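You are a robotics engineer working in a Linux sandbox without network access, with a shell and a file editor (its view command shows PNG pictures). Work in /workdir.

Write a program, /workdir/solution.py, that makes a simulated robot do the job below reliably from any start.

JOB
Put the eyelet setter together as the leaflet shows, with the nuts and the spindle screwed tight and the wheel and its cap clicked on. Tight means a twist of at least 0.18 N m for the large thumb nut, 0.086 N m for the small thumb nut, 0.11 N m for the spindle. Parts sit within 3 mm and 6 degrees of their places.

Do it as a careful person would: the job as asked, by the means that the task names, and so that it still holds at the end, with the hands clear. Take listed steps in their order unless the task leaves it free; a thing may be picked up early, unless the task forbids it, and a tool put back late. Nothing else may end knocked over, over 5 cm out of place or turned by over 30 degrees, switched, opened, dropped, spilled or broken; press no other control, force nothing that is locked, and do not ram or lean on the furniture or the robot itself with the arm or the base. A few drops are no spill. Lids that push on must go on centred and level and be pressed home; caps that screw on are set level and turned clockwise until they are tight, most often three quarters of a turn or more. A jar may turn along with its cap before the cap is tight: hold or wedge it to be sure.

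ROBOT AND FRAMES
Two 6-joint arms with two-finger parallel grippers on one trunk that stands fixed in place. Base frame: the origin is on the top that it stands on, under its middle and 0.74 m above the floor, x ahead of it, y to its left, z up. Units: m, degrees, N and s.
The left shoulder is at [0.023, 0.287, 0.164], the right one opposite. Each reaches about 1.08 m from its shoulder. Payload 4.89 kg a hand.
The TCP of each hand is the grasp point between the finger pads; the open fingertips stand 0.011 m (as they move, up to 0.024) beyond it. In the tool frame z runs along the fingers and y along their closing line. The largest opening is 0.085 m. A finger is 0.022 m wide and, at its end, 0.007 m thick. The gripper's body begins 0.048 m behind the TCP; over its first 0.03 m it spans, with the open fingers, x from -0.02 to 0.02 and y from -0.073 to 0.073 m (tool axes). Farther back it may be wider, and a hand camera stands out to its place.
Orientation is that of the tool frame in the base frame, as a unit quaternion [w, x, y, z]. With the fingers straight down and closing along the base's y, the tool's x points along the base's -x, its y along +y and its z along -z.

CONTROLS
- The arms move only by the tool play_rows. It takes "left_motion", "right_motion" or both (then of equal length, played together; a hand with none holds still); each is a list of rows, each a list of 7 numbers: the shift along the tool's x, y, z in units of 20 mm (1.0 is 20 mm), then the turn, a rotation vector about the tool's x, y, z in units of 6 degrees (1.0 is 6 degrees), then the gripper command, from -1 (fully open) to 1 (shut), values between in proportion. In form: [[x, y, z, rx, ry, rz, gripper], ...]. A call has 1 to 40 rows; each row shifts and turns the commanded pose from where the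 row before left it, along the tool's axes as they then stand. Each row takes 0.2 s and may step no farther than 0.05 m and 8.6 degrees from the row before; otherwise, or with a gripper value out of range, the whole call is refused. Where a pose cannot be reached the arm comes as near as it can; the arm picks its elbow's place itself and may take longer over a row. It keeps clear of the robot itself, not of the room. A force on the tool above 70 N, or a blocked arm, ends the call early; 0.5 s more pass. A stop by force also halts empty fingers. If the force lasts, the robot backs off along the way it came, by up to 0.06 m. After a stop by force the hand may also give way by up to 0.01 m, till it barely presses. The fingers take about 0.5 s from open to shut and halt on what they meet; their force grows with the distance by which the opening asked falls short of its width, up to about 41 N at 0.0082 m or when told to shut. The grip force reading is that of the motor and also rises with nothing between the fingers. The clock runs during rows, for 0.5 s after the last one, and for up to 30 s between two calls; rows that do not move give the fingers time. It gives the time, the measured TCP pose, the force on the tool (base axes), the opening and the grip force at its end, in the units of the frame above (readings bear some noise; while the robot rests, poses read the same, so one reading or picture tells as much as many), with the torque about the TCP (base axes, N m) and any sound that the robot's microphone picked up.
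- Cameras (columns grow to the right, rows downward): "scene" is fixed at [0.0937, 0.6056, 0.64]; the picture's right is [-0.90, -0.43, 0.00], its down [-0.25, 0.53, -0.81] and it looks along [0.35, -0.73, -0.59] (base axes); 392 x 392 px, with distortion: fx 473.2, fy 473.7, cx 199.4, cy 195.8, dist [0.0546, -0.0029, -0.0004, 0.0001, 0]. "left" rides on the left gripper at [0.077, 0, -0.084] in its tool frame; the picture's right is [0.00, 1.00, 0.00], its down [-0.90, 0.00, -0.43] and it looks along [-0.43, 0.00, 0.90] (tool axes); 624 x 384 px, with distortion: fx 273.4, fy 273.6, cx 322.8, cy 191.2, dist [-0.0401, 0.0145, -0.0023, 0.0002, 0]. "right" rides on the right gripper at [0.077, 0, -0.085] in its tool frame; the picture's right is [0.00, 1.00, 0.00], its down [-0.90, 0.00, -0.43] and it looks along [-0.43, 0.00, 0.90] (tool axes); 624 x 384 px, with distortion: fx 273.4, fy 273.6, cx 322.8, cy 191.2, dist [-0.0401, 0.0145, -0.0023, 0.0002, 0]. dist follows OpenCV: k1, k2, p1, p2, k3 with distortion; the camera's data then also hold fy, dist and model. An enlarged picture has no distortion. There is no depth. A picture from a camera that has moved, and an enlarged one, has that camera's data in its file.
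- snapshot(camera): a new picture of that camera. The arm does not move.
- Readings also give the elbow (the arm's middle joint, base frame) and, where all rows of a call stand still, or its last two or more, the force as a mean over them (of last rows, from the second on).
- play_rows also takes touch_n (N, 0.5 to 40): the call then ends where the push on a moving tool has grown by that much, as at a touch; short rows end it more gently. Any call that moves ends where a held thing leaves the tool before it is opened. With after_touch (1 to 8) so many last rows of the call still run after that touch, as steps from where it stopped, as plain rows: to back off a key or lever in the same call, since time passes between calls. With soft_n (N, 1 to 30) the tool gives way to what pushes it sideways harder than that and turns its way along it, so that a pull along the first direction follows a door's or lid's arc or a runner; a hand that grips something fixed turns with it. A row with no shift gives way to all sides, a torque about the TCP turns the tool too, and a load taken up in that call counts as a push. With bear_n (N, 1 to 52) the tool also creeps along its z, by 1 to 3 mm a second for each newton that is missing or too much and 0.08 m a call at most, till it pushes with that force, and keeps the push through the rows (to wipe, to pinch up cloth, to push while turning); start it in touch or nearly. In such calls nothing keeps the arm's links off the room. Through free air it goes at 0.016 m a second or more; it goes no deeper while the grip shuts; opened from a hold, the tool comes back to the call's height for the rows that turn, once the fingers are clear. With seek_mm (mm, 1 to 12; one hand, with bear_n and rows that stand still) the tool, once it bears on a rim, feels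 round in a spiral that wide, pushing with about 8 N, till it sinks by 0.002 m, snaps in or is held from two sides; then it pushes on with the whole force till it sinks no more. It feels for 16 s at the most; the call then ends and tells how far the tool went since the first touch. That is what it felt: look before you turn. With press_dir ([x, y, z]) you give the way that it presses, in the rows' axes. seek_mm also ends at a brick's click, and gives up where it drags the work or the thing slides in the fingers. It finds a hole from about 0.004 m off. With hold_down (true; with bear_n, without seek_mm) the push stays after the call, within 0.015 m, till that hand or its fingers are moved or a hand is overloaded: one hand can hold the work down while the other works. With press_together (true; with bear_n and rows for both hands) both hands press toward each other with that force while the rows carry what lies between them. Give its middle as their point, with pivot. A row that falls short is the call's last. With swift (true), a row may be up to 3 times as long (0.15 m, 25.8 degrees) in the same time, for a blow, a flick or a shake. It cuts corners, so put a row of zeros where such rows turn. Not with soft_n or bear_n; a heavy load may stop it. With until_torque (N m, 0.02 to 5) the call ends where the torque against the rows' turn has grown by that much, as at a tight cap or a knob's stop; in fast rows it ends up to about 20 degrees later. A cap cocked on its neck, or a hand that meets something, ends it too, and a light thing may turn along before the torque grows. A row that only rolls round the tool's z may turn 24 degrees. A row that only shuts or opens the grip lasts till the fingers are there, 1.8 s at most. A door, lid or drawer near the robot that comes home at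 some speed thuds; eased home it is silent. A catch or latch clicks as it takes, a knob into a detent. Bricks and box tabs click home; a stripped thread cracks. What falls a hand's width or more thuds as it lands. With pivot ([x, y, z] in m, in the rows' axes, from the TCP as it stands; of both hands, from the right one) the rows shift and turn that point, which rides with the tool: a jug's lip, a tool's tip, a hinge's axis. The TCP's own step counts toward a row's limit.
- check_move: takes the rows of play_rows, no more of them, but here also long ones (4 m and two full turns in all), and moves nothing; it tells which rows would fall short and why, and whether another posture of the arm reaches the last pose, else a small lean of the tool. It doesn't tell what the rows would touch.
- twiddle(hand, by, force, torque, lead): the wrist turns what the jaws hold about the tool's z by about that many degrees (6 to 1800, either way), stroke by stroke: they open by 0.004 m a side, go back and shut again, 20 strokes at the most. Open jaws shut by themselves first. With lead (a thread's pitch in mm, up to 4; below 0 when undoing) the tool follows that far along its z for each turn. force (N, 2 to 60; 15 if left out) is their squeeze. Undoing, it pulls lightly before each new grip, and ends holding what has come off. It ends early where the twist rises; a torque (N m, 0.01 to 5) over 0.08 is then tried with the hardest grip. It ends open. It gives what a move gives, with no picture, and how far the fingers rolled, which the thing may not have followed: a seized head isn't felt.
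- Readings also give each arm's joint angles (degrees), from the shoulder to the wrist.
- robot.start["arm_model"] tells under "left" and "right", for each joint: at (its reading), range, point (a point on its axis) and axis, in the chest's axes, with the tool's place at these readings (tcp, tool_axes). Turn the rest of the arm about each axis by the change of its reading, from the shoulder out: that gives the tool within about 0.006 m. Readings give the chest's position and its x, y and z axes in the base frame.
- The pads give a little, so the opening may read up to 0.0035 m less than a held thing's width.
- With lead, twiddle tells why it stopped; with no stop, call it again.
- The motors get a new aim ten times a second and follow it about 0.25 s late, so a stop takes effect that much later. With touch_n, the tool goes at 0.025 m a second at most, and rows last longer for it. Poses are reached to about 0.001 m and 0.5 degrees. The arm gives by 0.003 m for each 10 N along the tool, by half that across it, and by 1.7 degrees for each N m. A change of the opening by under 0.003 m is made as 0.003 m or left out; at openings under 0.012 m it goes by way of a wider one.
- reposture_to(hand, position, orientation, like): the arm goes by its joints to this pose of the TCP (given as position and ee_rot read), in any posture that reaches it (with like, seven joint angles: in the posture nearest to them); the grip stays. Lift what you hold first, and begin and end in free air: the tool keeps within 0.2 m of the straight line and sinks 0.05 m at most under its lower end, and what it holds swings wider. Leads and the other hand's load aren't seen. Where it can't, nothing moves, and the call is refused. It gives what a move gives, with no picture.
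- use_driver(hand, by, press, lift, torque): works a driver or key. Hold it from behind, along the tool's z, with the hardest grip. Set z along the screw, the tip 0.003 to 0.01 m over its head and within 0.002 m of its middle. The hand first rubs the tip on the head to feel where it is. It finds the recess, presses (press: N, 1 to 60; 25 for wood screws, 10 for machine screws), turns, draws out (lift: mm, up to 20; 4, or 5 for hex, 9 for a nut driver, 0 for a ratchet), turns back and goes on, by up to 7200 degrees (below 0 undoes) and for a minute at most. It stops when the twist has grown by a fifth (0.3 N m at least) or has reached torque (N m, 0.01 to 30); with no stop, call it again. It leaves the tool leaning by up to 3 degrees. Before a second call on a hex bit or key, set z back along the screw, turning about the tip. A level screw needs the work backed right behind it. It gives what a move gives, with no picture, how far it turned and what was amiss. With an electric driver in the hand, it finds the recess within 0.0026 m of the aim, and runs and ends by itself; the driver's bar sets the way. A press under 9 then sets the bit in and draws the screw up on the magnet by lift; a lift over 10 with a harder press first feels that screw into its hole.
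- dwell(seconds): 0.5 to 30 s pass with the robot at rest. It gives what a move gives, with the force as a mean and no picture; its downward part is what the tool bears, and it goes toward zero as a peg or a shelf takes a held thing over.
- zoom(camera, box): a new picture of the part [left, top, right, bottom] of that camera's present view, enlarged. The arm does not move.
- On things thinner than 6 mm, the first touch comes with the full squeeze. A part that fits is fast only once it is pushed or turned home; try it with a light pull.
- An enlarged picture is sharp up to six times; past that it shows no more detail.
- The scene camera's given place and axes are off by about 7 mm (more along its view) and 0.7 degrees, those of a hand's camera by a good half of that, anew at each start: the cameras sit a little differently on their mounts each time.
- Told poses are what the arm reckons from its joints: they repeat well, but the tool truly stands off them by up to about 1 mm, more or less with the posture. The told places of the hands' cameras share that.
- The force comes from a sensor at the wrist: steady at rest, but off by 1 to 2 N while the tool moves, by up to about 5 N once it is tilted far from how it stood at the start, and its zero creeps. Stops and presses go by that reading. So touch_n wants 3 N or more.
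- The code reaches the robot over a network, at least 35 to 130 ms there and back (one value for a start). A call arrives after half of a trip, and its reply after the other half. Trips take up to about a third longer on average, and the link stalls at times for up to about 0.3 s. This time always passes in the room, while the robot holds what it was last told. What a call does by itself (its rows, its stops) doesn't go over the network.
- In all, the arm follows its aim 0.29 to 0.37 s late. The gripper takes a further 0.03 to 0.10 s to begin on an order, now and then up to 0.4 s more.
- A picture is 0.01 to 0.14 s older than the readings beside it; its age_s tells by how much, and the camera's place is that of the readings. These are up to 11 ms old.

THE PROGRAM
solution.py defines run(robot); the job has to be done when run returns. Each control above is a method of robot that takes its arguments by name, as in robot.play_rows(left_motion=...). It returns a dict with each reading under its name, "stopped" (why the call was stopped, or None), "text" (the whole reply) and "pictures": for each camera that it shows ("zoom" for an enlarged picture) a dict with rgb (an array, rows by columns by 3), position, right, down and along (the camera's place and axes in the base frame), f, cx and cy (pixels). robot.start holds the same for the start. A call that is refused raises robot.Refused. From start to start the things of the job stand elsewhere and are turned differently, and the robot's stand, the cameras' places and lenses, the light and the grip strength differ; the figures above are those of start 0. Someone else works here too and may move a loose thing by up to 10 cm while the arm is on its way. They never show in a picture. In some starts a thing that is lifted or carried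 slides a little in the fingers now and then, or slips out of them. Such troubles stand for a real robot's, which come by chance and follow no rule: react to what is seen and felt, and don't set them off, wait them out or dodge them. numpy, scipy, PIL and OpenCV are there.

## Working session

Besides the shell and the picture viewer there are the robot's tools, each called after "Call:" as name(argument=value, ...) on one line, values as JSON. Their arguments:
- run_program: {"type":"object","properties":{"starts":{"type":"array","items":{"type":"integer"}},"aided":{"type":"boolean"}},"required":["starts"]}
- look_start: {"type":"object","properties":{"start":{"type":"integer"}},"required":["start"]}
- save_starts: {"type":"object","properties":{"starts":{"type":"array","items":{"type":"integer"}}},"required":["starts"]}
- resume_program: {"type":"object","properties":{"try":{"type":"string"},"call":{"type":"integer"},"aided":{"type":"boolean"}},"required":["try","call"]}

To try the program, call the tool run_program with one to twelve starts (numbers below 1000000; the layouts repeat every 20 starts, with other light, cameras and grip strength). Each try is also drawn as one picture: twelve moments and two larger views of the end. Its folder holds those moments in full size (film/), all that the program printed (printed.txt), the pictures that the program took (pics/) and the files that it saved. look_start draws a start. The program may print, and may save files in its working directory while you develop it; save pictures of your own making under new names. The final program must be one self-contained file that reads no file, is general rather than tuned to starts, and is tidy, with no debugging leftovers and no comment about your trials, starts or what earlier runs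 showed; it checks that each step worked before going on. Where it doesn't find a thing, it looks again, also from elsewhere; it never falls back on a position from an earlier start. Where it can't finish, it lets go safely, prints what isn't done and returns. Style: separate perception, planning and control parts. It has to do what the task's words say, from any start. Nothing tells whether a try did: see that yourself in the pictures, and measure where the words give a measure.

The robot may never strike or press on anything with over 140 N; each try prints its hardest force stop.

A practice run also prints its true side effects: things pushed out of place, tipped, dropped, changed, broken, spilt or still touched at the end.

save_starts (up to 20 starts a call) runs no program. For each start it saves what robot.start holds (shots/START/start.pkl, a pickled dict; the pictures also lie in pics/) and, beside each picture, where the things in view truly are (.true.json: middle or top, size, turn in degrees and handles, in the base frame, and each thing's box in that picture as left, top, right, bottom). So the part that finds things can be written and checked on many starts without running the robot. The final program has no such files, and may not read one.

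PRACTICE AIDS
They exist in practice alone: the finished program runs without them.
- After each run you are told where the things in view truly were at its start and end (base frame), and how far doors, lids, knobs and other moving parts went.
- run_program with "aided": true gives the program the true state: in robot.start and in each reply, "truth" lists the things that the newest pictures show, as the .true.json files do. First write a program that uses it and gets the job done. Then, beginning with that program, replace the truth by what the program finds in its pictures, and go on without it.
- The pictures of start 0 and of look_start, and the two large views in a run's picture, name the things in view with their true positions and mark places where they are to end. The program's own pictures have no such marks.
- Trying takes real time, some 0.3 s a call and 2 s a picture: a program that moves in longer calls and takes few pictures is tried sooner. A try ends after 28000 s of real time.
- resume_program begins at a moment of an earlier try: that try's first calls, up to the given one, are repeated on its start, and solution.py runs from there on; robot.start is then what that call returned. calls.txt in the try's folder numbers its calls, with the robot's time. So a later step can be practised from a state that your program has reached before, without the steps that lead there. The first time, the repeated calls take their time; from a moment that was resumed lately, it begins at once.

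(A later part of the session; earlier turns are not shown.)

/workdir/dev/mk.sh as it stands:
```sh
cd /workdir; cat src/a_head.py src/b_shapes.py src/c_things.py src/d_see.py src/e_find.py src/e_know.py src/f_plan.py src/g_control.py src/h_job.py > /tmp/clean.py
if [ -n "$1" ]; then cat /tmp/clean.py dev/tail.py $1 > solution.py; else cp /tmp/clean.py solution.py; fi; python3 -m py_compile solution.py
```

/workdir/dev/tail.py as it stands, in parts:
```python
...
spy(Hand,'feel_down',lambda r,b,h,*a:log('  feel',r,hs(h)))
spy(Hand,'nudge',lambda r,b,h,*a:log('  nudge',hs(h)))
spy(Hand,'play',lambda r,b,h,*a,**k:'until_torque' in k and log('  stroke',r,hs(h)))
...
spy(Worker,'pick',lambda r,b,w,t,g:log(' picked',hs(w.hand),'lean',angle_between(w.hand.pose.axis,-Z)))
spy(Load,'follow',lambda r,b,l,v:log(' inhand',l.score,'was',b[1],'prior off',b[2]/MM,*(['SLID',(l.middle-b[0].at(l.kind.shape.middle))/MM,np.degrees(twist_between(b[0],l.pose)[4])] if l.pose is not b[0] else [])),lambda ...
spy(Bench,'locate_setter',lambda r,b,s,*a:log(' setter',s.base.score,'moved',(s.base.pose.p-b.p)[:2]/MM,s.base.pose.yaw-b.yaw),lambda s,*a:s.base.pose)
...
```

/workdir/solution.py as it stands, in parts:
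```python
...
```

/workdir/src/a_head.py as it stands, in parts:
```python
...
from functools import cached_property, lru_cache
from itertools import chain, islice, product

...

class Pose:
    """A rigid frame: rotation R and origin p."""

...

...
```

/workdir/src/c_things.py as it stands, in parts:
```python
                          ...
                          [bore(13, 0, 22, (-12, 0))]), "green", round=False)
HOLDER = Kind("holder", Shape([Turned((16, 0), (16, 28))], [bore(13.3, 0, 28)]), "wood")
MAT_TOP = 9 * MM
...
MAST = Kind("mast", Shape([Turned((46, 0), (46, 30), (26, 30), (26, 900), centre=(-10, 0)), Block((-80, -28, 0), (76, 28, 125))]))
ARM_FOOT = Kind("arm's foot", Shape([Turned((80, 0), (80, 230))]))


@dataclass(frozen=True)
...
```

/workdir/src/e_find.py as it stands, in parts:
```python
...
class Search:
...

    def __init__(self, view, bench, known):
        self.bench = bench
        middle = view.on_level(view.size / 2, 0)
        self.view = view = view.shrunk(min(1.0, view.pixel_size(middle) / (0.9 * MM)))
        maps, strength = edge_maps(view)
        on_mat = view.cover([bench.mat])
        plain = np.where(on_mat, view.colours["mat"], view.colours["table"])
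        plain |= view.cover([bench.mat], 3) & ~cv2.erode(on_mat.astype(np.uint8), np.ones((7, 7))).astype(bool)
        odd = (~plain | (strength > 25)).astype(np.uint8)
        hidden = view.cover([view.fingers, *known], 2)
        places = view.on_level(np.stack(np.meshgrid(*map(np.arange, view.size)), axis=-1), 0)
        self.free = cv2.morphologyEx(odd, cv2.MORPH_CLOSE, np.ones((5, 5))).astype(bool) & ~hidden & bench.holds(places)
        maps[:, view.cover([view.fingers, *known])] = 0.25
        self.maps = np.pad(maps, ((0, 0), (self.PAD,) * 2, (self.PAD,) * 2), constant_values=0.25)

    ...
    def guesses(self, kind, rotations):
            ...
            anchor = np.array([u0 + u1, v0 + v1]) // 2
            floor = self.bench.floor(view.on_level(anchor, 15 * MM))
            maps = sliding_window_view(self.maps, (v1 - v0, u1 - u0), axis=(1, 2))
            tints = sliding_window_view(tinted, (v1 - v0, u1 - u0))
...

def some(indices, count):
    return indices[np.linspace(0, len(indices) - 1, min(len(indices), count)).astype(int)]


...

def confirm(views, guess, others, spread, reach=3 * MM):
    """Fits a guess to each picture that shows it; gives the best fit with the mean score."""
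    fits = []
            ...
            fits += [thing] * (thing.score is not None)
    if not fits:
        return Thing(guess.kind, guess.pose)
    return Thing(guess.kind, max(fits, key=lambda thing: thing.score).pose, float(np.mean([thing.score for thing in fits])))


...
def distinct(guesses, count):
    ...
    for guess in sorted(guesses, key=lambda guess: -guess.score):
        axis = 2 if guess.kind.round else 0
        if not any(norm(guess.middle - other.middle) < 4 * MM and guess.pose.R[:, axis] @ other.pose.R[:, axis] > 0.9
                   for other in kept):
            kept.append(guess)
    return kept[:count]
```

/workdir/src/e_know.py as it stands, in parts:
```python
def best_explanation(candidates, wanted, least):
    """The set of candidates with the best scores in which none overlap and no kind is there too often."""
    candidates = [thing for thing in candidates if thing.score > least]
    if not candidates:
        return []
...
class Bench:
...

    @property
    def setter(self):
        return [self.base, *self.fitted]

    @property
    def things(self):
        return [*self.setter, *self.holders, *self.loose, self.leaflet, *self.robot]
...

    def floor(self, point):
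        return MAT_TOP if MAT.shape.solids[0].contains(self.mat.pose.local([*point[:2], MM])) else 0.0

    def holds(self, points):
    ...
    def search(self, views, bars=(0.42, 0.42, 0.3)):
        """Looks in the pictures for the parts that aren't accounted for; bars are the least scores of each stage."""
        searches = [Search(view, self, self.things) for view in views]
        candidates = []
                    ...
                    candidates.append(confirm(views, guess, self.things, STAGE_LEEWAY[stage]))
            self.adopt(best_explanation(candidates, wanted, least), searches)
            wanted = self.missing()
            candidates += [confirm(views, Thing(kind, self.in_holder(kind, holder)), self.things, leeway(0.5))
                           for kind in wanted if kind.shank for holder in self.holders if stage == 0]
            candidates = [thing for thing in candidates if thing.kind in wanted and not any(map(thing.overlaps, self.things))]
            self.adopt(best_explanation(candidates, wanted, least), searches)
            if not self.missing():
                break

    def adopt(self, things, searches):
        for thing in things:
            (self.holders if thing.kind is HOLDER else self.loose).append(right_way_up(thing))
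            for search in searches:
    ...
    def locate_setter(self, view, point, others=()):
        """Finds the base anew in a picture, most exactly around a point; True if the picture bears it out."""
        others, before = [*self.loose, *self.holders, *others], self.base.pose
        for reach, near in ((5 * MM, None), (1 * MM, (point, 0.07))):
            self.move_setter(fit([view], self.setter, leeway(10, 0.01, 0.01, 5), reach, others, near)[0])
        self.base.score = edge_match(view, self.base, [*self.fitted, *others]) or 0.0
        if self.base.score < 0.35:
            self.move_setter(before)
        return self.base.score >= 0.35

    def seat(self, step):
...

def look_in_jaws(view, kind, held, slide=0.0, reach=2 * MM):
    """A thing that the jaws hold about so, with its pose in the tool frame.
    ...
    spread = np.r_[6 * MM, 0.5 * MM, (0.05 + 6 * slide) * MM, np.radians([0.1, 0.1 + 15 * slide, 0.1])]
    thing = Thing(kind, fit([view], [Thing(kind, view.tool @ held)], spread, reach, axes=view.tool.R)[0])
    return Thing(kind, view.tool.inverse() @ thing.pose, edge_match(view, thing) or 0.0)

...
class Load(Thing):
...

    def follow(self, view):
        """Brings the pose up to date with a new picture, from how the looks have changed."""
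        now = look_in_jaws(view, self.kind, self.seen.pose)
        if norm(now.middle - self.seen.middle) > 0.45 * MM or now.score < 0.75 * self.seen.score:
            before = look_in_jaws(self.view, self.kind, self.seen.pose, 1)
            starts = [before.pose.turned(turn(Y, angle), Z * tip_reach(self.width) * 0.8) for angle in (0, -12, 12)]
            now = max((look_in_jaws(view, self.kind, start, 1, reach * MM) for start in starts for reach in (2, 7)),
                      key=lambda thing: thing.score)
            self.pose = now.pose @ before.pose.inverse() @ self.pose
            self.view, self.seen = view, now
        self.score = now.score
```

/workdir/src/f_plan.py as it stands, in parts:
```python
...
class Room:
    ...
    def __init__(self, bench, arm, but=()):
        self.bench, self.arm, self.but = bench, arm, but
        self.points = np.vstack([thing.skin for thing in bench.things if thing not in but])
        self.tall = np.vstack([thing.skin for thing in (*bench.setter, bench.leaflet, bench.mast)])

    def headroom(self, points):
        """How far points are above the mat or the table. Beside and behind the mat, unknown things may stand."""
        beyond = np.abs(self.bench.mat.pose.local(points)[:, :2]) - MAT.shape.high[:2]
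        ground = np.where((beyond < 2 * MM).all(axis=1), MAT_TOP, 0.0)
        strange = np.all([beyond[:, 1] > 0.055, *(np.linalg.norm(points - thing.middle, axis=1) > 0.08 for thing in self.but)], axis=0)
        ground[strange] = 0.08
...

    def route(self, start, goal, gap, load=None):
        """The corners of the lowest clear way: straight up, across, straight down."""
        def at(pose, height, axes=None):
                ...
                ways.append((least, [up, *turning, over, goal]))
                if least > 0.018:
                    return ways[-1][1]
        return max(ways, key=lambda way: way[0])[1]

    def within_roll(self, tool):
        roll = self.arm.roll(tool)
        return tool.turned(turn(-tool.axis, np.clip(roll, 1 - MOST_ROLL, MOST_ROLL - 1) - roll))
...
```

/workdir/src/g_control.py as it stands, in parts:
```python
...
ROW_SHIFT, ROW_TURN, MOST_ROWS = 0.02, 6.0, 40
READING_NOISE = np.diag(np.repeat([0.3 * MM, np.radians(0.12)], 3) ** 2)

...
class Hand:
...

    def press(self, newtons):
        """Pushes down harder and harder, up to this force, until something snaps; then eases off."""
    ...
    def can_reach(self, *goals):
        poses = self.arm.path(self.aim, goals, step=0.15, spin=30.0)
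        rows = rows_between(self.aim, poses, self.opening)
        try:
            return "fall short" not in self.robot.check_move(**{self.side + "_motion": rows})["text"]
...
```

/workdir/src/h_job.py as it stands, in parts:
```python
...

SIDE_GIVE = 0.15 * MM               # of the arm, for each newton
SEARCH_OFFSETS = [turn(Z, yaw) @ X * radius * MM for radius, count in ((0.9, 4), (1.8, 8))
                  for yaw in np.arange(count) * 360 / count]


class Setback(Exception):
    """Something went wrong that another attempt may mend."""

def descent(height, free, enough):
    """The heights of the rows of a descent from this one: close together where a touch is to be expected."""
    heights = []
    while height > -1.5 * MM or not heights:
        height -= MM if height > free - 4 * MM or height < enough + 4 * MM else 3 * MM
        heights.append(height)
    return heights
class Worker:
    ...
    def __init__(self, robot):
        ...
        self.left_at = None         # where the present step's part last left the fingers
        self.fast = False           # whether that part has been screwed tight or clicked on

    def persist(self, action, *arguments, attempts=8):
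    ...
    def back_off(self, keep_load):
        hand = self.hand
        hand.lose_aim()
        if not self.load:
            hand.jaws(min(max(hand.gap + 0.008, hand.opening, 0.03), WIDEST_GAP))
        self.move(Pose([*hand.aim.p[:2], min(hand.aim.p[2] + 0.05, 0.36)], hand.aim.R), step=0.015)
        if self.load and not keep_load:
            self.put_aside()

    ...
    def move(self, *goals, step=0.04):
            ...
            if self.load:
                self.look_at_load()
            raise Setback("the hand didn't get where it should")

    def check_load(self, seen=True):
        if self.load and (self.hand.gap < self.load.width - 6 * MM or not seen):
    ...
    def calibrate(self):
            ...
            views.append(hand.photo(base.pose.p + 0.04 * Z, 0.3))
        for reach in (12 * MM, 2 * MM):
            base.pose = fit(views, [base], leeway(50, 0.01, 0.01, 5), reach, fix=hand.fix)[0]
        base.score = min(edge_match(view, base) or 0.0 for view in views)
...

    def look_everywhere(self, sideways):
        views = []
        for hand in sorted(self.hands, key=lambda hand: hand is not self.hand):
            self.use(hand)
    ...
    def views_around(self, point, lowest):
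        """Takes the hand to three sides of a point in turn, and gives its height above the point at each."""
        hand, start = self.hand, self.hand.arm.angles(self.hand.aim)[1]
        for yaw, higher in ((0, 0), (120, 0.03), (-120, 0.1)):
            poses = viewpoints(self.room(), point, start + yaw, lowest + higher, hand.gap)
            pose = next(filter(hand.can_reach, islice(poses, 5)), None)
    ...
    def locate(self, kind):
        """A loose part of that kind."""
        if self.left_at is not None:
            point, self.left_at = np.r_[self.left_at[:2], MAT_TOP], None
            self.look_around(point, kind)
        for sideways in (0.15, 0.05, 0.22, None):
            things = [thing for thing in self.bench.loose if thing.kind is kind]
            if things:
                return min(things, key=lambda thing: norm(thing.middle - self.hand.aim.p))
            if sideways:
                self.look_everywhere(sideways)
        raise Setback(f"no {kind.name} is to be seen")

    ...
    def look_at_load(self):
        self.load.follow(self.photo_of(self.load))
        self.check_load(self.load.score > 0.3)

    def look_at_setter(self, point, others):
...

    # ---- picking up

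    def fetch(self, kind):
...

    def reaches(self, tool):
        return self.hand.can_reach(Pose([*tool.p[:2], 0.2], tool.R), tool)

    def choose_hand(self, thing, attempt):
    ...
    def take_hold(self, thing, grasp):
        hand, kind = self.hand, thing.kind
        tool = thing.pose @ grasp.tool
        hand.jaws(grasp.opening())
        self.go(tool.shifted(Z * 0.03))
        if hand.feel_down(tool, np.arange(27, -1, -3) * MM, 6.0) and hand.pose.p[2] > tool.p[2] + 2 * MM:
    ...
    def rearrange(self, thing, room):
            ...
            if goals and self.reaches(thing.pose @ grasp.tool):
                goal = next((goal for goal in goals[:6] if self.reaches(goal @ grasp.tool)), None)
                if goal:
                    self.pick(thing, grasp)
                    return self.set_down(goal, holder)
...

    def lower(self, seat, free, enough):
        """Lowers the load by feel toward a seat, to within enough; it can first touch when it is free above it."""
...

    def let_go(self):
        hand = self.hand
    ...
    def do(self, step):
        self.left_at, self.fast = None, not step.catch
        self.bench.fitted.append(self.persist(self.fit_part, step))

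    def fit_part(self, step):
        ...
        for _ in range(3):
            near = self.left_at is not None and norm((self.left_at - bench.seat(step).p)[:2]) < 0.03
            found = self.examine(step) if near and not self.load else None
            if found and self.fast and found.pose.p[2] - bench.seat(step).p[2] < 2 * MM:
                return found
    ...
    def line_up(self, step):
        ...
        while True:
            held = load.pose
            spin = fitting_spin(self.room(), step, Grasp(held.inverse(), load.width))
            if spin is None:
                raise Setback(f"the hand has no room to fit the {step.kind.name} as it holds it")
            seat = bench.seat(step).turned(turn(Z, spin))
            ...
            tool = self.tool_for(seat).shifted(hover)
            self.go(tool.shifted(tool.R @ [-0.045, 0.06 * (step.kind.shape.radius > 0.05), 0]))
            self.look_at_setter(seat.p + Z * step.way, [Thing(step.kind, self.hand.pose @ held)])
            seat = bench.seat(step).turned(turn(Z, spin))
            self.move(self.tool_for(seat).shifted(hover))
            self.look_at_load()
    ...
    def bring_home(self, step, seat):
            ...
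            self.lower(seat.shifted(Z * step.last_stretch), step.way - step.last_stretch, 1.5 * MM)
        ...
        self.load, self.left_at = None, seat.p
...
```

View /workdir/pics/m1.png

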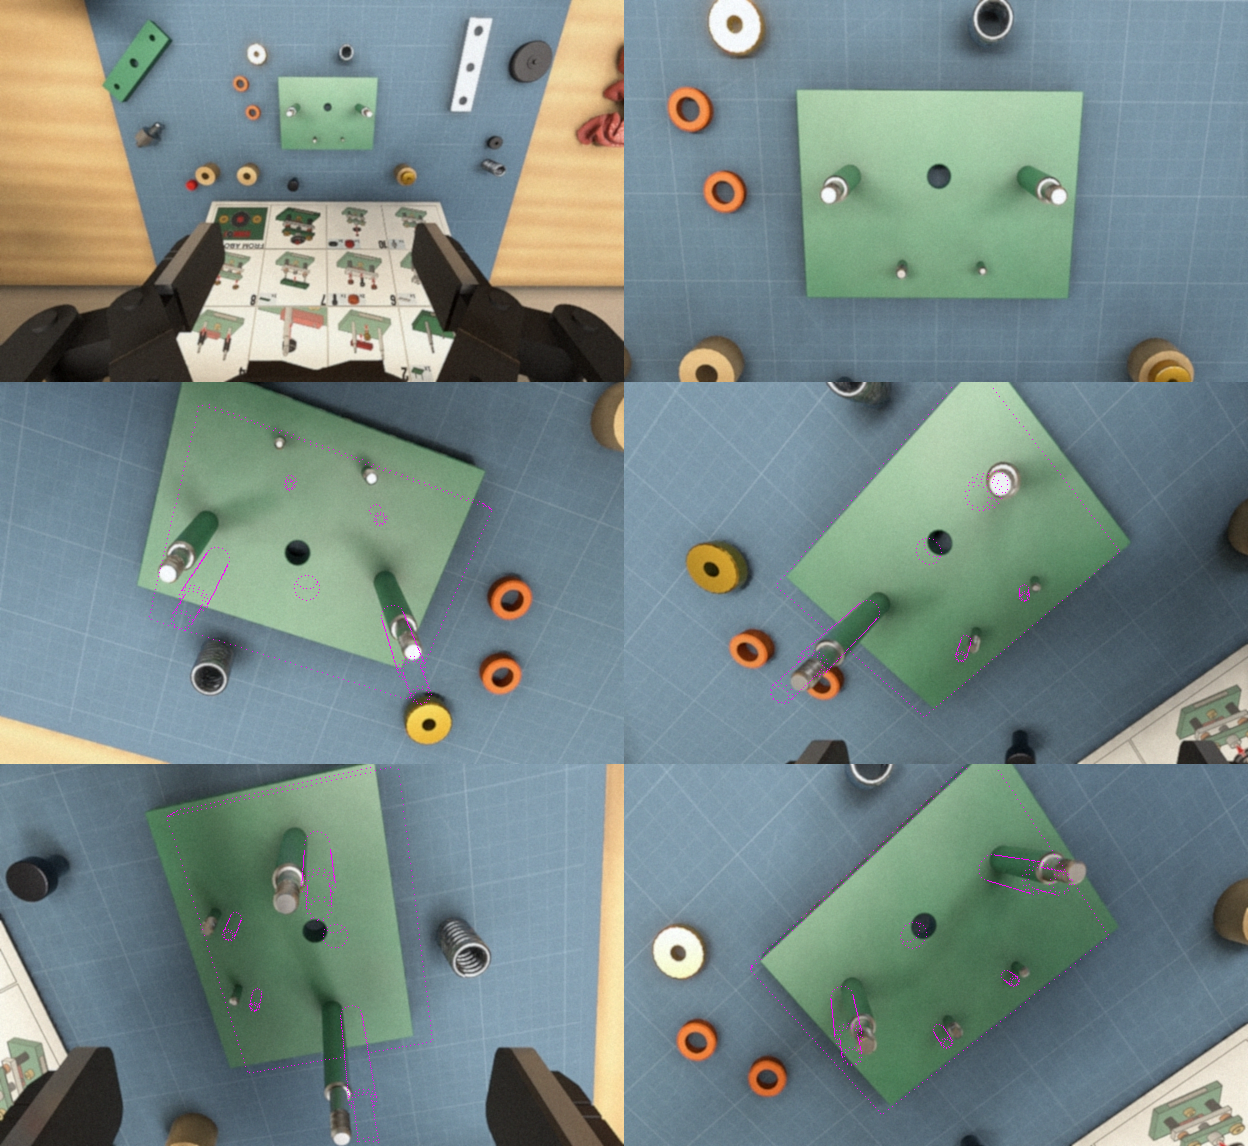

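```bash
cd /workdir
cat > /tmp/p.py <<'EE'
def run(robot):
    w=restore(robot,'/workdir/runs/033_start50/ck58.pkl')
    st=pickle.load(open('/workdir/runs/033_start50/v0078.pkl','rb'))['state']
    h=w.hand=w.hands[1]; h.lose_aim(); h.opening=0
    t=upk(st['load']); w.load=Load(t.kind,t.pose,width=st['lw'])
    w.bench.loose=[upk(t) for t in st['bench']['loose']]
    goal=w.tool_for(Pose([.2094,.0901,.009],turn(Z,59)))
    _print('wrist',h.arm.wrist(goal).round(3).tolist(),'roll',h.arm.roll(goal),goal.axis,'elbow',robot.start['left_elbow'],robot.start['left_position'])
    def chk(goals,step,spin):
        poses=h.arm.path(h.aim,goals,step,spin); poses=[poses[i] for i in some(np.arange(len(poses)),40)]
        _print(len(poses),robot.check_move(right_motion=rows_between(h.aim,poses,0))['text'][:330])
    chk([Pose([*goal.p[:2],.2],goal.R),goal],.15,30)
    chk([Pose([*goal.p[:2],.2],goal.R),goal],.02,7.8)
    way=w.room().route(h.aim,goal.shifted(Z*.027),h.gap,w.load); _print([ps(p) for p in way])
    chk(way,.15,30); chk(way,.02,7.8)
EE
sh dev/mk.sh /tmp/p.py
```

```text
(no output)
```

Call:
resume_program(try="033_start50", call=73)

```text
start 50: the program ran to its end; ended at 94 s after 4 calls; force stops 0; side effects: press fence is still touched; picture: runs/036_start50/film.png
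truly, at the start (base frame, m): lower die middle [0.43, 0.145, 0.037], turned -90.0 degrees; cloth fence middle [0.132, -0.017, 0.009], turned 100.0 degrees; return spring middle [0.415, 0.293, 0.029], turned 159.0 degrees; buffer middle [0.328, -0.11, 0.015], turned -22.0 degrees; return spring middle [0.243, 0.035, 0.029], turned 60.0 degrees; buffer middle [0.285, -0.125, 0.015], turned -90.0 degrees; ram plate middle [0.26, 0.225, 0.016], turned -2.0 degrees; top punch middle [0.445, -0.047, 0.028], turned 30.0 degrees; yoke middle [0.257, -0.28, 0.016], turned 134.0 degrees; large thumb nut middle [0.062, 0.097, 0.007], turned 44.0 degrees; large thumb nut middle [0.244, -0.096, 0.016], turned 1.0 degrees; small thumb nut middle [0.375, 0.293, 0.016], turned -10.0 degrees; spindle middle [0.364, -0.283, 0.022], turned 131.0 degrees; hand wheel middle [0.252, 0.318, 0.02], turned 35.0 degrees; hub cap middle [0.455, -0.232, 0.015], turned 122.0 degrees; leaflet middle [0.584, 0.01, 0.142], turned -90.0 degrees
truly, at the end (base frame, m): lower die middle [0.43, 0.145, 0.037], turned -90.0 degrees; cloth fence middle [0.132, -0.017, 0.029], turned 100.0 degrees; return spring middle [0.415, 0.293, 0.029], turned 159.0 degrees; return spring middle [0.243, 0.035, 0.029], turned 60.0 degrees; ram plate middle [0.26, 0.225, 0.016], turned -2.0 degrees; top punch middle [0.445, -0.047, 0.028], turned 30.0 degrees; yoke middle [0.257, -0.28, 0.016], turned 134.0 degrees; large thumb nut middle [0.062, 0.097, 0.007], turned 44.0 degrees; small thumb nut middle [0.375, 0.293, 0.016], turned -10.0 degrees; hand wheel middle [0.252, 0.318, 0.02], turned 35.0 degrees; setter base middle [0.33, 0.01, 0.071], turned -90.0 degrees; blue project board middle [0.42, 0.01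, 0.019], turned -90.0 degrees; leaflet middle [0.584, 0.01, 0.142], turned -90.0 degrees
wrist [[0.022, 0.202, 0.155], [0.009, 0.117, 0.207], [0.135, 0.097, 0.207]] roll 68.09792440421016 [ 0.72942789 -0.43604686 -0.52706555] elbow [-0.036, 0.354, 0.573] [0.4496, 0.5002, 0.3397]
6 every row is in reach
23 every row is in reach
['[144.3 -14.8 144.9] t148.7 y9', '[199.   96.3 144.9] t148.7 y9', '[199.   96.3 144.9] t121.8 y-31', '[199.   96.3  54.9] t121.8 y-31']
7 right hand would fall short: row 5, 6, 7 (row 5: the arm would meet the other arm; short by 0.0 m and 13.0 degrees; another posture of the arm reaches the last pose)
32 right hand would fall short: row 22, 23, 24, 25, 26, 27, 28, 29, 30, 31, 32 (row 22: the arm would meet the other arm; short by 0.0 m and 3.0 degrees; another posture of the arm reaches the last pose)
```

```bash
cd /workdir && cp -r src /tmp/src_033 && cp -r src dev/src_033 && python3 - <<'EE'
import re
def sub(f,a,b,n=1):
    s=open(f).read(); assert s.count(a)>=1,(f,a); assert n==0 or s.count(a)==n,(f,a,s.count(a)); open(f,'w').write(s.replace(a,b))

# ---- things
f='src/c_things.py'
sub(f,'''ARM_FOOT = Kind("arm's foot", Shape([Turned((80, 0), (80, 230))]))
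''','''ARM_FOOT = Kind("arm's foot", Shape([Turned((80, 0), (80, 230))]))
WAITING_ARM = Kind("waiting arm", Shape([Turned((130, 0), (130, 600))]))
''')
sub(f,'''HOLDER = Kind("holder",''','''PLATE = Kind("the base's plate", Shape(BASE.shape.solids[:1]))
POSTS = Kind("what stands out from it", Shape(BASE.shape.solids[1:] + BASE.shape.bores))
HOLDER = Kind("holder",''')

# ---- finding
f='src/e_find.py'
sub(f,'''    def __init__(self, view, bench, known):
        self.bench = bench
        middle = view.on_level(view.size / 2, 0)
        self.view = view = view.shrunk(min(1.0, view.pixel_size(middle) / (0.9 * MM)))
        maps, strength = edge_maps(view)
        on_mat = view.cover([bench.mat])
        plain = np.where(on_mat, view.colours["mat"], view.colours["table"])
        plain |= view.cover([bench.mat], 3) & ~cv2.erode(on_mat.astype(np.uint8), np.ones((7, 7))).astype(bool)
        odd = (~plain | (strength > 25)).astype(np.uint8)
        hidden = view.cover([view.fingers, *known], 2)
        places = view.on_level(np.stack(np.meshgrid(*map(np.arange, view.size)), axis=-1), 0)
        self.free = cv2.morphologyEx(odd, cv2.MORPH_CLOSE, np.ones((5, 5))).astype(bool) & ~hidden & bench.holds(places)
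        maps[:, view.cover([view.fingers, *known])] = 0.25
''','''    def __init__(self, view, bench):
        self.bench = bench
        middle = view.on_level(view.size / 2, 0)
        self.view = view = view.shrunk(min(1.0, view.pixel_size(middle) / (0.9 * MM)))
        maps, strength = edge_maps(view)
        plain = view.colours["table"]
        for ground, colour in ((bench.mat, "mat"), (bench.plate, "green")):
            cover = view.cover([ground])
            rim = cv2.morphologyEx(cover.astype(np.uint8), cv2.MORPH_GRADIENT, np.ones((7, 7))).astype(bool)
            plain = np.where(cover, view.colours[colour], plain) | rim
        odd = cv2.morphologyEx((~plain | (strength > 25)).astype(np.uint8), cv2.MORPH_CLOSE, np.ones((5, 5)))
        known = [view.fingers, Thing(POSTS, bench.base.pose), *(thing for thing in bench.things if thing is not bench.base)]
        places = view.on_level(np.stack(np.meshgrid(*map(np.arange, view.size)), axis=-1), 0)
        self.free = odd.astype(bool) & ~view.cover(known, 2) & bench.holds(places)
        maps[:, view.cover(known)] = 0.25
''')
sub(f,'''            floor = self.bench.floor(view.on_level(anchor, 15 * MM))
''','''            floor = self.bench.floor(view.on_level(anchor, self.bench.plate.top + 8 * MM))
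            if floor <= MAT_TOP:
                floor = min(self.bench.floor(view.on_level(anchor, 15 * MM)), MAT_TOP)
''')
sub(f,'''    """Fits a guess to each picture that shows it; gives the best fit with the mean score."""''',
'''    """Fits a guess to each picture that shows it; gives the fit that they bear out best, with their mean score."""''')
sub(f,'''    if not fits:
        return Thing(guess.kind, guess.pose)
    return Thing(guess.kind, max(fits, key=lambda thing: thing.score).pose, float(np.mean([thing.score for thing in fits])))
''','''    fits.sort(key=lambda thing: -thing.score)
    scores = [np.mean([other.score if alike(thing, other, 7 * MM) else min(other.score, 0.2) for other in fits]) for thing in fits]
    return Thing(guess.kind, fits[np.argmax(scores)].pose, float(max(scores))) if fits else Thing(guess.kind, guess.pose)
''')
sub(f,'''def confirm(views''','''def alike(a, b, distance):
    axis = 2 if a.kind.round else 0
    return norm(a.middle - b.middle) < distance and angle_between(a.pose.R[:, axis], b.pose.R[:, axis]) < 22


def confirm(views''')
sub(f,'''        axis = 2 if guess.kind.round else 0
        if not any(norm(guess.middle - other.middle) < 4 * MM and guess.pose.R[:, axis] @ other.pose.R[:, axis] > 0.9
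                   for other in kept):
''','''        if not any(alike(guess, other, 4 * MM) for other in kept):
''')

# ---- knowing
f='src/e_know.py'
sub(f,'''    @property
    def things(self):''','''    @property
    def plate(self):
        return Thing(PLATE, self.base.pose)

    @property
    def things(self):''')
sub(f,'''    def floor(self, point):
        return MAT_TOP if MAT.shape.solids[0].contains(self.mat.pose.local([*point[:2], MM])) else 0.0
''','''    def floor(self, points, margin=0.0):
        """The height of what lies under points: the table, the mat or the base's plate."""
        height = 0.0
        for ground, top in ((self.mat, MAT_TOP), (self.plate, MAT_TOP + PLATE.shape.high[2])):
            over = (np.abs(ground.pose.local(points)[..., :2]) < ground.kind.shape.high[:2] + margin).all(axis=-1)
            height = np.where(over, top, height)
        return height[()]
''')
sub(f,'''Search(view, self, self.things)''','''Search(view, self)''')
sub(f,'''            self.adopt(best_explanation(candidates, wanted, least), searches)
            wanted = self.missing()
            candidates += [confirm(views, Thing(kind, self.in_holder(kind, holder)), self.things, leeway(0.5))
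                           for kind in wanted if kind.shank for holder in self.holders if stage == 0]
            candidates = [thing for thing in candidates if thing.kind in wanted and not any(map(thing.overlaps, self.things))]
            self.adopt(best_explanation(candidates, wanted, least), searches)
            if not self.missing():
                break

    def adopt(self, things, searches):
        for thing in things:
''','''            self.adopt(candidates, wanted, least, searches)
            candidates += [confirm(views, Thing(kind, self.in_holder(kind, holder)), self.things, leeway(0.5))
                           for kind in self.missing() if kind.shank for holder in self.holders if stage == 0]
            self.adopt(candidates, self.missing(), least, searches)
            if not self.missing():
                break

    def adopt(self, candidates, wanted, least, searches):
        possible = [thing for thing in candidates
                    if thing.kind in wanted and thing.score > least and not any(map(thing.overlaps, self.things))]
        for thing in best_explanation(possible, wanted, least):
''')
sub(f,'''    candidates = [thing for thing in candidates if thing.score > least]
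    if not candidates:''','''    if not candidates:''')
sub(f,'''        others, before = [*self.loose, *self.holders, *others], self.base.pose
        for reach, near in ((5 * MM, None), (1 * MM, (point, 0.07))):
            self.move_setter(fit([view], self.setter, leeway(10, 0.01, 0.01, 5), reach, others, near)[0])
        self.base.score = edge_match(view, self.base, [*self.fitted, *others]) or 0.0
        if self.base.score < 0.35:
            self.move_setter(before)
        return self.base.score >= 0.35
''','''        others, before, fits = [*self.loose, *self.holders, *others], self.base.pose, []
        for shift in [np.zeros(3), *circle(0.012, 6), *circle(0.028, 10)]:
            self.move_setter(before.shifted(shift))
            for reach, near in ((8 * MM if fits else 5 * MM, None), (1 * MM, (point, 0.07))):
                self.move_setter(fit([view], self.setter, leeway(10, 0.01, 0.01, 5), reach, others, near)[0])
            fits.append(Thing(BASE, self.base.pose, edge_match(view, self.base, [*self.fitted, *others]) or 0.0))
            if fits[-1].score > 0.48:
                break
        best = max(fits, key=lambda found: found.score + 0.03 * (found is fits[0]))
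        self.base.score = best.score
        self.move_setter(best.pose if best.score > 0.3 else before)
        return best.score > 0.3
''')
sub(f,'''def look_in_jaws(view, kind, held, slide=0.0, reach=2 * MM):''','''def look_in_jaws(view, kind, held, others=(), slide=0.0, reach=2 * MM):''')
sub(f,'''spread, reach, axes=view.tool.R)[0])
    return Thing(kind, view.tool.inverse() @ thing.pose, edge_match(view, thing) or 0.0)''','''spread, reach, others, axes=view.tool.R)[0])
    return Thing(kind, view.tool.inverse() @ thing.pose, edge_match(view, thing, others) or 0.0)''')
sub(f,'''    def follow(self, view):
        """Brings the pose up to date with a new picture, from how the looks have changed."""
        now = look_in_jaws(view, self.kind, self.seen.pose)
        if norm(now.middle - self.seen.middle) > 0.45 * MM or now.score < 0.75 * self.seen.score:
            before = look_in_jaws(self.view, self.kind, self.seen.pose, 1)
            starts = [before.pose.turned(turn(Y, angle), Z * tip_reach(self.width) * 0.8) for angle in (0, -12, 12)]
            now = max((look_in_jaws(view, self.kind, start, 1, reach * MM) for start in starts for reach in (2, 7)),
                      key=lambda thing: thing.score)
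            self.pose = now.pose @ before.pose.inverse() @ self.pose
            self.view, self.seen = view, now
        self.score = now.score
''','''    def follow(self, view, others):
        """Brings the pose up to date with a new picture, from how the looks have changed."""
        now = look_in_jaws(view, self.kind, self.seen.pose, others)
        if norm(now.middle - self.seen.middle) > 0.45 * MM or now.score < 0.75 * self.seen.score:
            before = look_in_jaws(self.view, self.kind, self.seen.pose, slide=1)
            starts = [before.pose.turned(turn(Y, angle), Z * tip_reach(self.width) * 0.8) for angle in (0, -12, 12)]
            now = max((look_in_jaws(view, self.kind, start, others, 1, reach * MM) for start in starts for reach in (2, 7)),
                      key=lambda thing: thing.score)
            self.pose = now.pose @ before.pose.inverse() @ self.pose
            self.view, self.seen = view, now
        self.score = now.score
''')

sub('src/a_head.py','''class Pose:''','''def circle(radius, count):
    """Level shifts of this length, evenly all round."""
    return [turn(Z, 360 * i / count) @ X * radius for i in range(count)]


class Pose:''')

# ---- planning
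f='src/f_plan.py'
sub(f,'''        self.points = np.vstack([thing.skin for thing in bench.things if thing not in but])
        self.tall = np.vstack([thing.skin for thing in (*bench.setter, bench.leaflet, bench.mast)])
''','''        self.points = np.vstack([thing.skin for thing in bench.things if thing not in but])
        if any(bench.floor(thing.middle) > MAT_TOP for thing in but):
            self.points = self.points[self.points[:, 2] > bench.floor(self.points, MM) + MM]
        other_arm = Thing(WAITING_ARM, Pose(arm.foot * [1, -0.85, 0]))
        self.tall = np.vstack([thing.skin for thing in (*bench.setter, bench.leaflet, bench.mast, other_arm)])
''')
sub(f,'''        """How far points are above the mat or the table. Beside and behind the mat, unknown things may stand."""
        beyond = np.abs(self.bench.mat.pose.local(points)[:, :2]) - MAT.shape.high[:2]
        ground = np.where((beyond < 2 * MM).all(axis=1), MAT_TOP, 0.0)
''','''        """How far points are above the ground. Beside and behind the mat, unknown things may stand."""
        beyond = np.abs(self.bench.mat.pose.local(points)[:, :2]) - MAT.shape.high[:2]
        ground = self.bench.floor(points, 2 * MM)
''')
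sub(f,'''    def route(self, start, goal, gap, load=None):
        """The corners of the lowest clear way: straight up, across, straight down."""''','''    def routes(self, start, goal, gap, load=None):
        """The corners of clear ways, the lowest first: straight up, across, straight down. Else the least tight one."""''')
sub(f,'''                if least > 0.018:
                    return ways[-1][1]
        return max(ways, key=lambda way: way[0])[1]
''','''                if least > 0.018:
                    yield ways[-1][1]
        least, way = max(ways, key=lambda way: way[0])
        if least <= 0.018:
            yield way
''')

# ---- control
f='src/g_control.py'
sub(f,'''    def press(self, newtons):''','''    def feel_round(self, newtons, radii):
        """Bears on what the tool has met and slides round on it, ever wider, until it sinks; True if it did."""
        centre, level = self.aim, self.pose.p[2]
        for shift in chain([np.zeros(3)], *(circle(radius, round(5.5 * radius / MM)) for radius in radii)):
            self.play([centre.shifted(shift - Z * newtons * GIVE)] * 2)
            if level - self.pose.p[2] > max(0.8 * MM, 0.4 * newtons * GIVE):
                return True
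        self.nudge(centre.p - self.aim.p)
        return False

    def press(self, newtons):''')
sub(f,'''READING_NOISE =''','''GIVE = 0.4 * MM                     # of the arm along the tool, for each newton
READING_NOISE =''')
sub(f,'''        poses = self.arm.path(self.aim, goals, step=0.15, spin=30.0)
        rows = rows_between(self.aim, poses, self.opening)
''','''        rows = rows_between(self.aim, some(self.arm.path(self.aim, goals, 0.04), MOST_ROWS), self.opening)
''')
f='src/e_find.py'
sub(f,'''def some(indices, count):
    return indices[np.linspace(0, len(indices) - 1, min(len(indices), count)).astype(int)]
''','''def some(items, count):
    """So many of the items at most, evenly spread, with the first and the last."""
    return [items[i] for i in np.linspace(0, len(items) - 1, min(len(items), count)).astype(int)]
''')

# ---- job
f='src/h_job.py'
sub(f,'''SIDE_GIVE = 0.15 * MM               # of the arm, for each newton
SEARCH_OFFSETS = [turn(Z, yaw) @ X * radius * MM for radius, count in ((0.9, 4), (1.8, 8))
                  for yaw in np.arange(count) * 360 / count]


''','''SEARCH_RADII = np.array([1.0, 1.7, 2.5]) * MM


''')
sub(f,'''def descent(height, free, enough):
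    """The heights of the rows of a descent from this one: close together where a touch is to be expected."""
    heights = []
    while height > -1.5 * MM or not heights:
        height -= MM if height > free - 4 * MM or height < enough + 4 * MM else 3 * MM
''','''def descent(height, free, enough, stride):
    """The heights of the rows of a descent from this one: close together where a touch is to be expected."""
    heights = []
    while height > -1.5 * MM or not heights:
        height -= min(stride, MM) if height > free - 4 * MM or height < enough + 4 * MM else stride
''')
sub(f,'''        hand = self.hand
        self.move(*self.room().route(hand.aim, goal, hand.gap, self.load) if self.bench else [goal])
''','''        hand = self.hand
        ways = self.room().routes(hand.aim, goal, hand.gap, self.load) if self.bench else [[goal]]
        way = next((way for way in ways if hand.can_reach(*way)), None)
        if not way:
            raise Setback("the arm has no way to where it should go")
        self.move(*way)
''')
sub(f,'''        for reach in (12 * MM, 2 * MM):
            base.pose''','''        for reach in (24 * MM, 12 * MM, 6 * MM, 2 * MM):
            base.pose''')
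sub(f,'''        hand, start = self.hand, self.hand.arm.angles(self.hand.aim)[1]
        for yaw, higher in ((0, 0), (120, 0.03), (-120, 0.1)):
            poses = viewpoints(self.room(), point, start + yaw, lowest + higher, hand.gap)''','''        hand, start, aside = self.hand, self.hand.arm.angles(self.hand.aim)[1], next(self.asides)
        for yaw, higher in ((0, 0), (120 + aside, 0.03), (-120 + aside, 0.1)):
            poses = viewpoints(self.room(), point, start + yaw, lowest + higher, hand.gap)''')
sub(f,'''        self.fast = False           # whether that part has been screwed tight or clicked on
''','''        self.brought = False        # whether that part has been over its place
        self.fast = False           # whether it has been screwed tight or clicked on
        self.asides = cycle((0, 35, -35))
''')
sub('src/a_head.py','from itertools import chain, islice, product','from itertools import chain, cycle, islice, product')
sub(f,'''        self.load.follow(self.photo_of(self.load))
        self.check_load(self.load.score > 0.3)
''','''        """Measures the load anew; True if it has slid in the fingers."""
        load, before = self.load, Thing(self.load.kind, self.load.pose)
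        load.follow(self.photo_of(load), [*self.bench.setter, *self.bench.holders])
        self.check_load(load.score > 0.3)
        ends = load.kind.shape.vertices
        return np.linalg.norm(load.pose.at(ends) - before.pose.at(ends), axis=1).max() > 1.2 * MM
''')
sub(f,'''        tool = thing.pose @ grasp.tool
        hand.jaws(grasp.opening())
''','''        tool, room = thing.pose @ grasp.tool, self.room(thing)
        roomy = (grasp.opening(play) for play in (0.02, 0.014) if room.clearance(tool, grasp.opening(play)) > 5 * MM)
        hand.jaws(next(roomy, grasp.opening()))
''')
sub(f,'''                goal = next((goal for goal in goals[:6] if self.reaches(goal @ grasp.tool)), None)
                if goal:
                    self.pick''','''                goal = next((goal for goal in goals[:6] if self.reaches(thing.pose @ grasp.tool, goal @ grasp.tool)), None)
                if goal:
                    self.pick''')
sub(f,'''    def reaches(self, tool):
        return self.hand.can_reach(Pose([*tool.p[:2], 0.2], tool.R), tool)
''','''    def reaches(self, *tools):
        """Whether the hand can get to these poses in turn, each from above."""
        corners = [pose for tool in tools for pose in (Pose([*tool.p[:2], 0.2], tool.R), tool, Pose([*tool.p[:2], 0.2], tool.R))]
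        return self.hand.can_reach(*corners[:-1])
''')
s=open(f).read()
a=s.index('    def lower(self, seat, free, enough):'); b=s.index('    def let_go(self):')
s=s[:a]+'''    def height_above(self, seat):
        self.check_load()
        return self.hand.pose.at(self.load.pose.p)[2] - seat.p[2]

    def lower(self, seat, free, enough):
        """Lowers the load by feel toward a seat, to within enough; it can first touch when it is free above it.

        A bar goes slowly and lightly, since it turns in the fingers and jams if one of its ends is held up.
        """
        hand, load = self.hand, self.load
        touch, stride = (6.0, 3 * MM) if load.kind.round else (3.5, 0.8 * MM)
        bearing = 4.0
        if self.height_above(seat) > free + 3 * MM:
            self.move(self.tool_for(seat).shifted(Z * (free + 3 * MM)), step=0.015)
        for _ in range(12):
            tool = self.tool_for(seat)
            hand.feel_down(tool, descent(hand.aim.p[2] - tool.p[2], free, enough, stride), max(touch, bearing))
            if self.height_above(seat) < enough:
                return
            at_entry = self.height_above(seat) > free - 4 * MM
            if self.look_at_load():
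                lift = 0.5 * MM + load.kind.shape.radius * np.sin(np.radians((hand.pose @ load.pose).tilt))
                level = self.tool_for(seat).shifted(Z * (self.height_above(seat) + lift))
                hand.play(hand.arm.path(hand.aim, [level], MM, spin=1.5))
            elif hand.feel_round(bearing, SEARCH_RADII if at_entry else SEARCH_RADII[:2]):
                seat = seat.shifted((hand.pose.p - tool.p) * [1, 1, 0])
            elif at_entry or bearing > 12:
                break
            else:
                bearing += 5.0
        raise Setback(f"the {load.kind.name} doesn't go into its place")

'''+s[b:]
open(f,'w').write(s)
sub(f,'''        self.left_at, self.fast = None, not step.catch
''','''        self.left_at, self.brought, self.fast = None, False, not step.catch
''')
sub(f,'''            near = self.left_at is not None and norm((self.left_at - bench.seat(step).p)[:2]) < 0.03
            found = self.examine(step) if near and not self.load else None
''','''            found = self.examine(step) if self.brought and not self.load else None
''')
sub(f,'''            held = load.pose
            spin = fitting_spin(self.room(), step, Grasp(held.inverse(), load.width))
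            if spin is None:
                raise''','''            spin = fitting_spin(self.room(), step, Grasp(load.pose.inverse(), load.width))
            if spin is None:
                self.put_aside()
                raise''')
sub(f,'''            self.go(tool.shifted(tool.R @ [-0.045, 0.06 * (step.kind.shape.radius > 0.05), 0]))
            self.look_at_setter(seat.p + Z * step.way, [Thing(step.kind, self.hand.pose @ held)])
''','''            self.go(tool.shifted(tool.R @ [-0.045, 0.06 * (step.kind.shape.radius > 0.05), 0]))
            self.look_at_setter(seat.p + Z * step.way, [Thing(step.kind, self.hand.pose @ load.pose)])
            self.brought = True
''')
sub(f,'''            self.look_at_load()
            if angle_between(held.axis, load.pose.axis) < 2 and norm(held.p - load.pose.p) < 2 * MM:
                return seat
''','''            if not self.look_at_load():
                return seat
''')
sub(f,'''        height = self.hand.pose.p[2] - self.tool_for(seat).p[2]
''','''        height = self.height_above(seat)
''')
sub(f,'''        if hand.snaps == snaps:
            self.let_go()
            hand.jaws(0.0)
            top = Pose(seat.p + Z * (step.kind.shape.high[2] + tip_reach(0)), pointing(hand.arm.angles(hand.aim)[1]))
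            self.move(top.shifted(Z * 8 * MM), step=0.015)
            hand.feel_down(top, np.arange(7, -3, -1) * MM, 4.0)
            hand.press(52)
        if hand.snaps == snaps and self.hand.pose.p[2] > top.p[2] + 0.6 * MM:
''','''        if hand.snaps > snaps:
            return
        self.let_go()
        hand.jaws(0.0)
        top = Pose(seat.p + Z * (step.kind.shape.high[2] + tip_reach(0)), pointing(hand.arm.angles(hand.aim)[1]))
        self.move(top.shifted(Z * 8 * MM), step=0.015)
        hand.feel_down(top, np.arange(7, -3, -1) * MM, 4.0)
        hand.press(52)
        if hand.snaps == snaps and hand.pose.p[2] > top.p[2] + 0.6 * MM:
''')
# dev spies
f='dev/tail.py'
sub(f,"lambda r,b,l,v:log(' inhand'","lambda r,b,l,v,o:log(' inhand'")
sub(f,"lambda l,v:(l.pose","lambda l,v,o:(l.pose")
sub(f,"spy(Hand,'nudge',","spy(Hand,'feel_round',lambda r,b,h,*a:log('  round',r,'calls',P.n-b,hs(h)),lambda *a:P.n)\nspy(Hand,'nudge',")
EE
sh dev/mk.sh dev/none.py && cat dev/det2.sh dev/det2.py | head -40 && grep -n "route" dev/plan.py
```

```text
export OMP_NUM_THREADS=1; (python3 dev/det2.py $(seq 20 29) > /tmp/a.txt 2>&1 & python3 dev/det2.py $(seq 30 39) > /tmp/b.txt 2>&1; wait); cat /tmp/a.txt /tmp/b.txt
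exec(open('/workdir/dev/h.py').read())
for n in map(int,sys.argv[1:]):
    vs,b=tiles(n); t0=time.time(); bench=Bench(b.pose,[[.06,.42],[.06,-.42]]); m0=bench.mat.pose; l0=bench.leaflet.pose
    bench.fit_furniture(vs); bench.search(vs); tr=truth(n); s=''
    for o in bench.loose:
        c=[t for t in tr if t['name']==o.kind.name]
        if not c: s+=f' ?{o.kind.name} {o.score:.2f}'; continue
        near=min(c,key=lambda t:norm(o.middle-t['centre'])); d=norm(o.middle-near['centre']); dt=abs(near['tilt']-o.pose.tilt)
        if d>.006 or dt>8 or o.score<.52: s+=f' [{o.kind.name} sc{o.score:.2f} d{d/MM:.0f} tilt{o.pose.tilt:.0f}/{near["tilt"]}]'
        if o.kind is FENCE and abs(wrap(o.pose.yaw-near['yaw']))>5: s+=f' fenceyaw{o.pose.yaw:.0f}/{near["yaw"]}'
        if o.kind is SPINDLE and abs(wrap(heading(o.pose.axis)-near["yaw"]+180))>5: s+=f' sp{wrap(heading(o.pose.axis)-near["yaw"]):.0f}'
    print(n,round(time.time()-t0,1),'H',len(bench.holders),'miss',[k.name for k in bench.missing()],np.round((bench.mat.pose.p-m0.p)[:2]/MM),np.round((bench.leaflet.pose.p-l0.p)[:2]/MM),s,flush=True)
    pickle.dump(dict(base=(b.pose.p,b.pose.R),things=[(t.kind.name,t.pose.p,t.pose.R) for t in bench.loose+bench.holders]),open(f'dev/bench{n%20}.pkl','wb'))
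```

```bash
cd /workdir && cat > dev/ed.py <<'EE'
def sub(f,a,b,n=1):
    f=f if '/' in f else [p for p in __import__('glob').glob('/workdir/src/*.py') if p.endswith('_'+f+'.py')][0]
    s=open(f).read(); assert s.count(a)>=1,(f,a); assert n==0 or s.count(a)==n,(f,a,s.count(a)); open(f,'w').write(s.replace(a,b))
EE
python3 - <<'EE'
exec(open('/workdir/dev/ed.py').read())
f='job'
sub(f,'''        self.brought = False        # whether that part has been over its place
        self.fast = False           # whether it has been screwed tight or clicked on
        self.asides = cycle((0, 35, -35))
''','''        self.fast = False           # whether that part has been screwed tight or clicked on
        self.asides = cycle((0, 35, -35))           # so that each look is from other places than the last
        self.sideways = cycle((0.05, 0.22, 0.15))
''')
sub(f,'''        self.left_at, self.brought, self.fast = None, False, not step.catch
''','''        self.left_at, self.fast = None, not step.catch
''')
sub(f,'''            found = self.examine(step) if self.brought and not self.load else None
''','''            let_go = self.left_at is not None and not self.load and step.kind in bench.missing()
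            found = self.track_down(step) if let_go else None
''')
sub(f,'''            self.brought = True
''','')
sub(f,'''    def look_everywhere(self, sideways):
        views = []
''','''    def look_everywhere(self):
        views, sideways = [], next(self.sideways)
''')
sub(f,'''        if self.left_at is not None:
            point, self.left_at = np.r_[self.left_at[:2], MAT_TOP], None
            self.look_around(point, kind)
        for sideways in (0.15, 0.05, 0.22, None):
            things = [thing for thing in self.bench.loose if thing.kind is kind]
            if things:
                return min(things, key=lambda thing: norm(thing.middle - self.hand.aim.p))
            if sideways:
                self.look_everywhere(sideways)
''','''        for again in (False, True, True):
            if again:
                self.look_everywhere()
            things = [thing for thing in self.bench.loose if thing.kind is kind]
            if things:
                return min(things, key=lambda thing: norm(thing.middle - self.hand.aim.p))
''')
sub(f,'''    # ---- picking up
''','''    def track_down(self, step):
        """Looks where the step's part has got to since it left the fingers; gives it if that is at or above its place."""
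        below = np.r_[self.left_at[:2], self.bench.floor(self.left_at)]
        found = self.examine(step) if norm((below - self.bench.seat(step).p)[:2]) < 0.03 else None
        if found and found.score > 0.45:
            return found
        return None if self.look_around(below, step.kind) else found

    # ---- picking up
''')
EE
sh dev/mk.sh dev/none.py; sh dev/det2.sh
```

```text
20 10.2 H 3 miss [] [-0. -0.] [3. 2.] 
21 9.5 H 3 miss [] [-0.  1.] [4. 3.] 
22 8.9 H 3 miss [] [-1.  2.] [3. 4.] 
23 8.4 H 3 miss [] [-1.  0.] [3. 2.]  [large thumb nut sc0.44 d5 tilt0/38]
24 8.5 H 3 miss [] [-0.  1.] [ 3. -2.] 
25 7.9 H 3 miss [] [ 0. -0.] [ 4. -2.] 
26 8.0 H 3 miss [] [0. 0.] [4. 3.] 
27 8.8 H 3 miss [] [-1.  0.] [ 3. -2.] 
28 7.2 H 3 miss [] [0. 0.] [ 3. -2.]  [hub cap sc0.46 d2 tilt0/0]
29 8.4 H 3 miss [] [ 0. -0.] [ 2. -1.] 
30 9.1 H 3 miss [] [ 0. -0.] [4. 1.] 
31 9.6 H 3 miss [] [-0.  0.] [ 4. -2.] 
32 9.2 H 3 miss [] [-0.  0.] [ 2. -2.] 
33 9.0 H 3 miss [] [-1.  1.] [3. 3.] 
34 9.3 H 3 miss [] [-0.  0.] [ 3. -2.] 
35 8.3 H 3 miss [] [-0. -0.] [ 4. -2.] 
36 7.6 H 3 miss [] [-1. -0.] [3. 2.] 
37 9.0 H 3 miss [] [-1.  0.] [2. 2.]  sp147
38 8.2 H 3 miss [] [-0. -0.] [ 4. -2.] 
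39 8.6 H 3 miss [] [-0.  0.] [3. 3.] 
```

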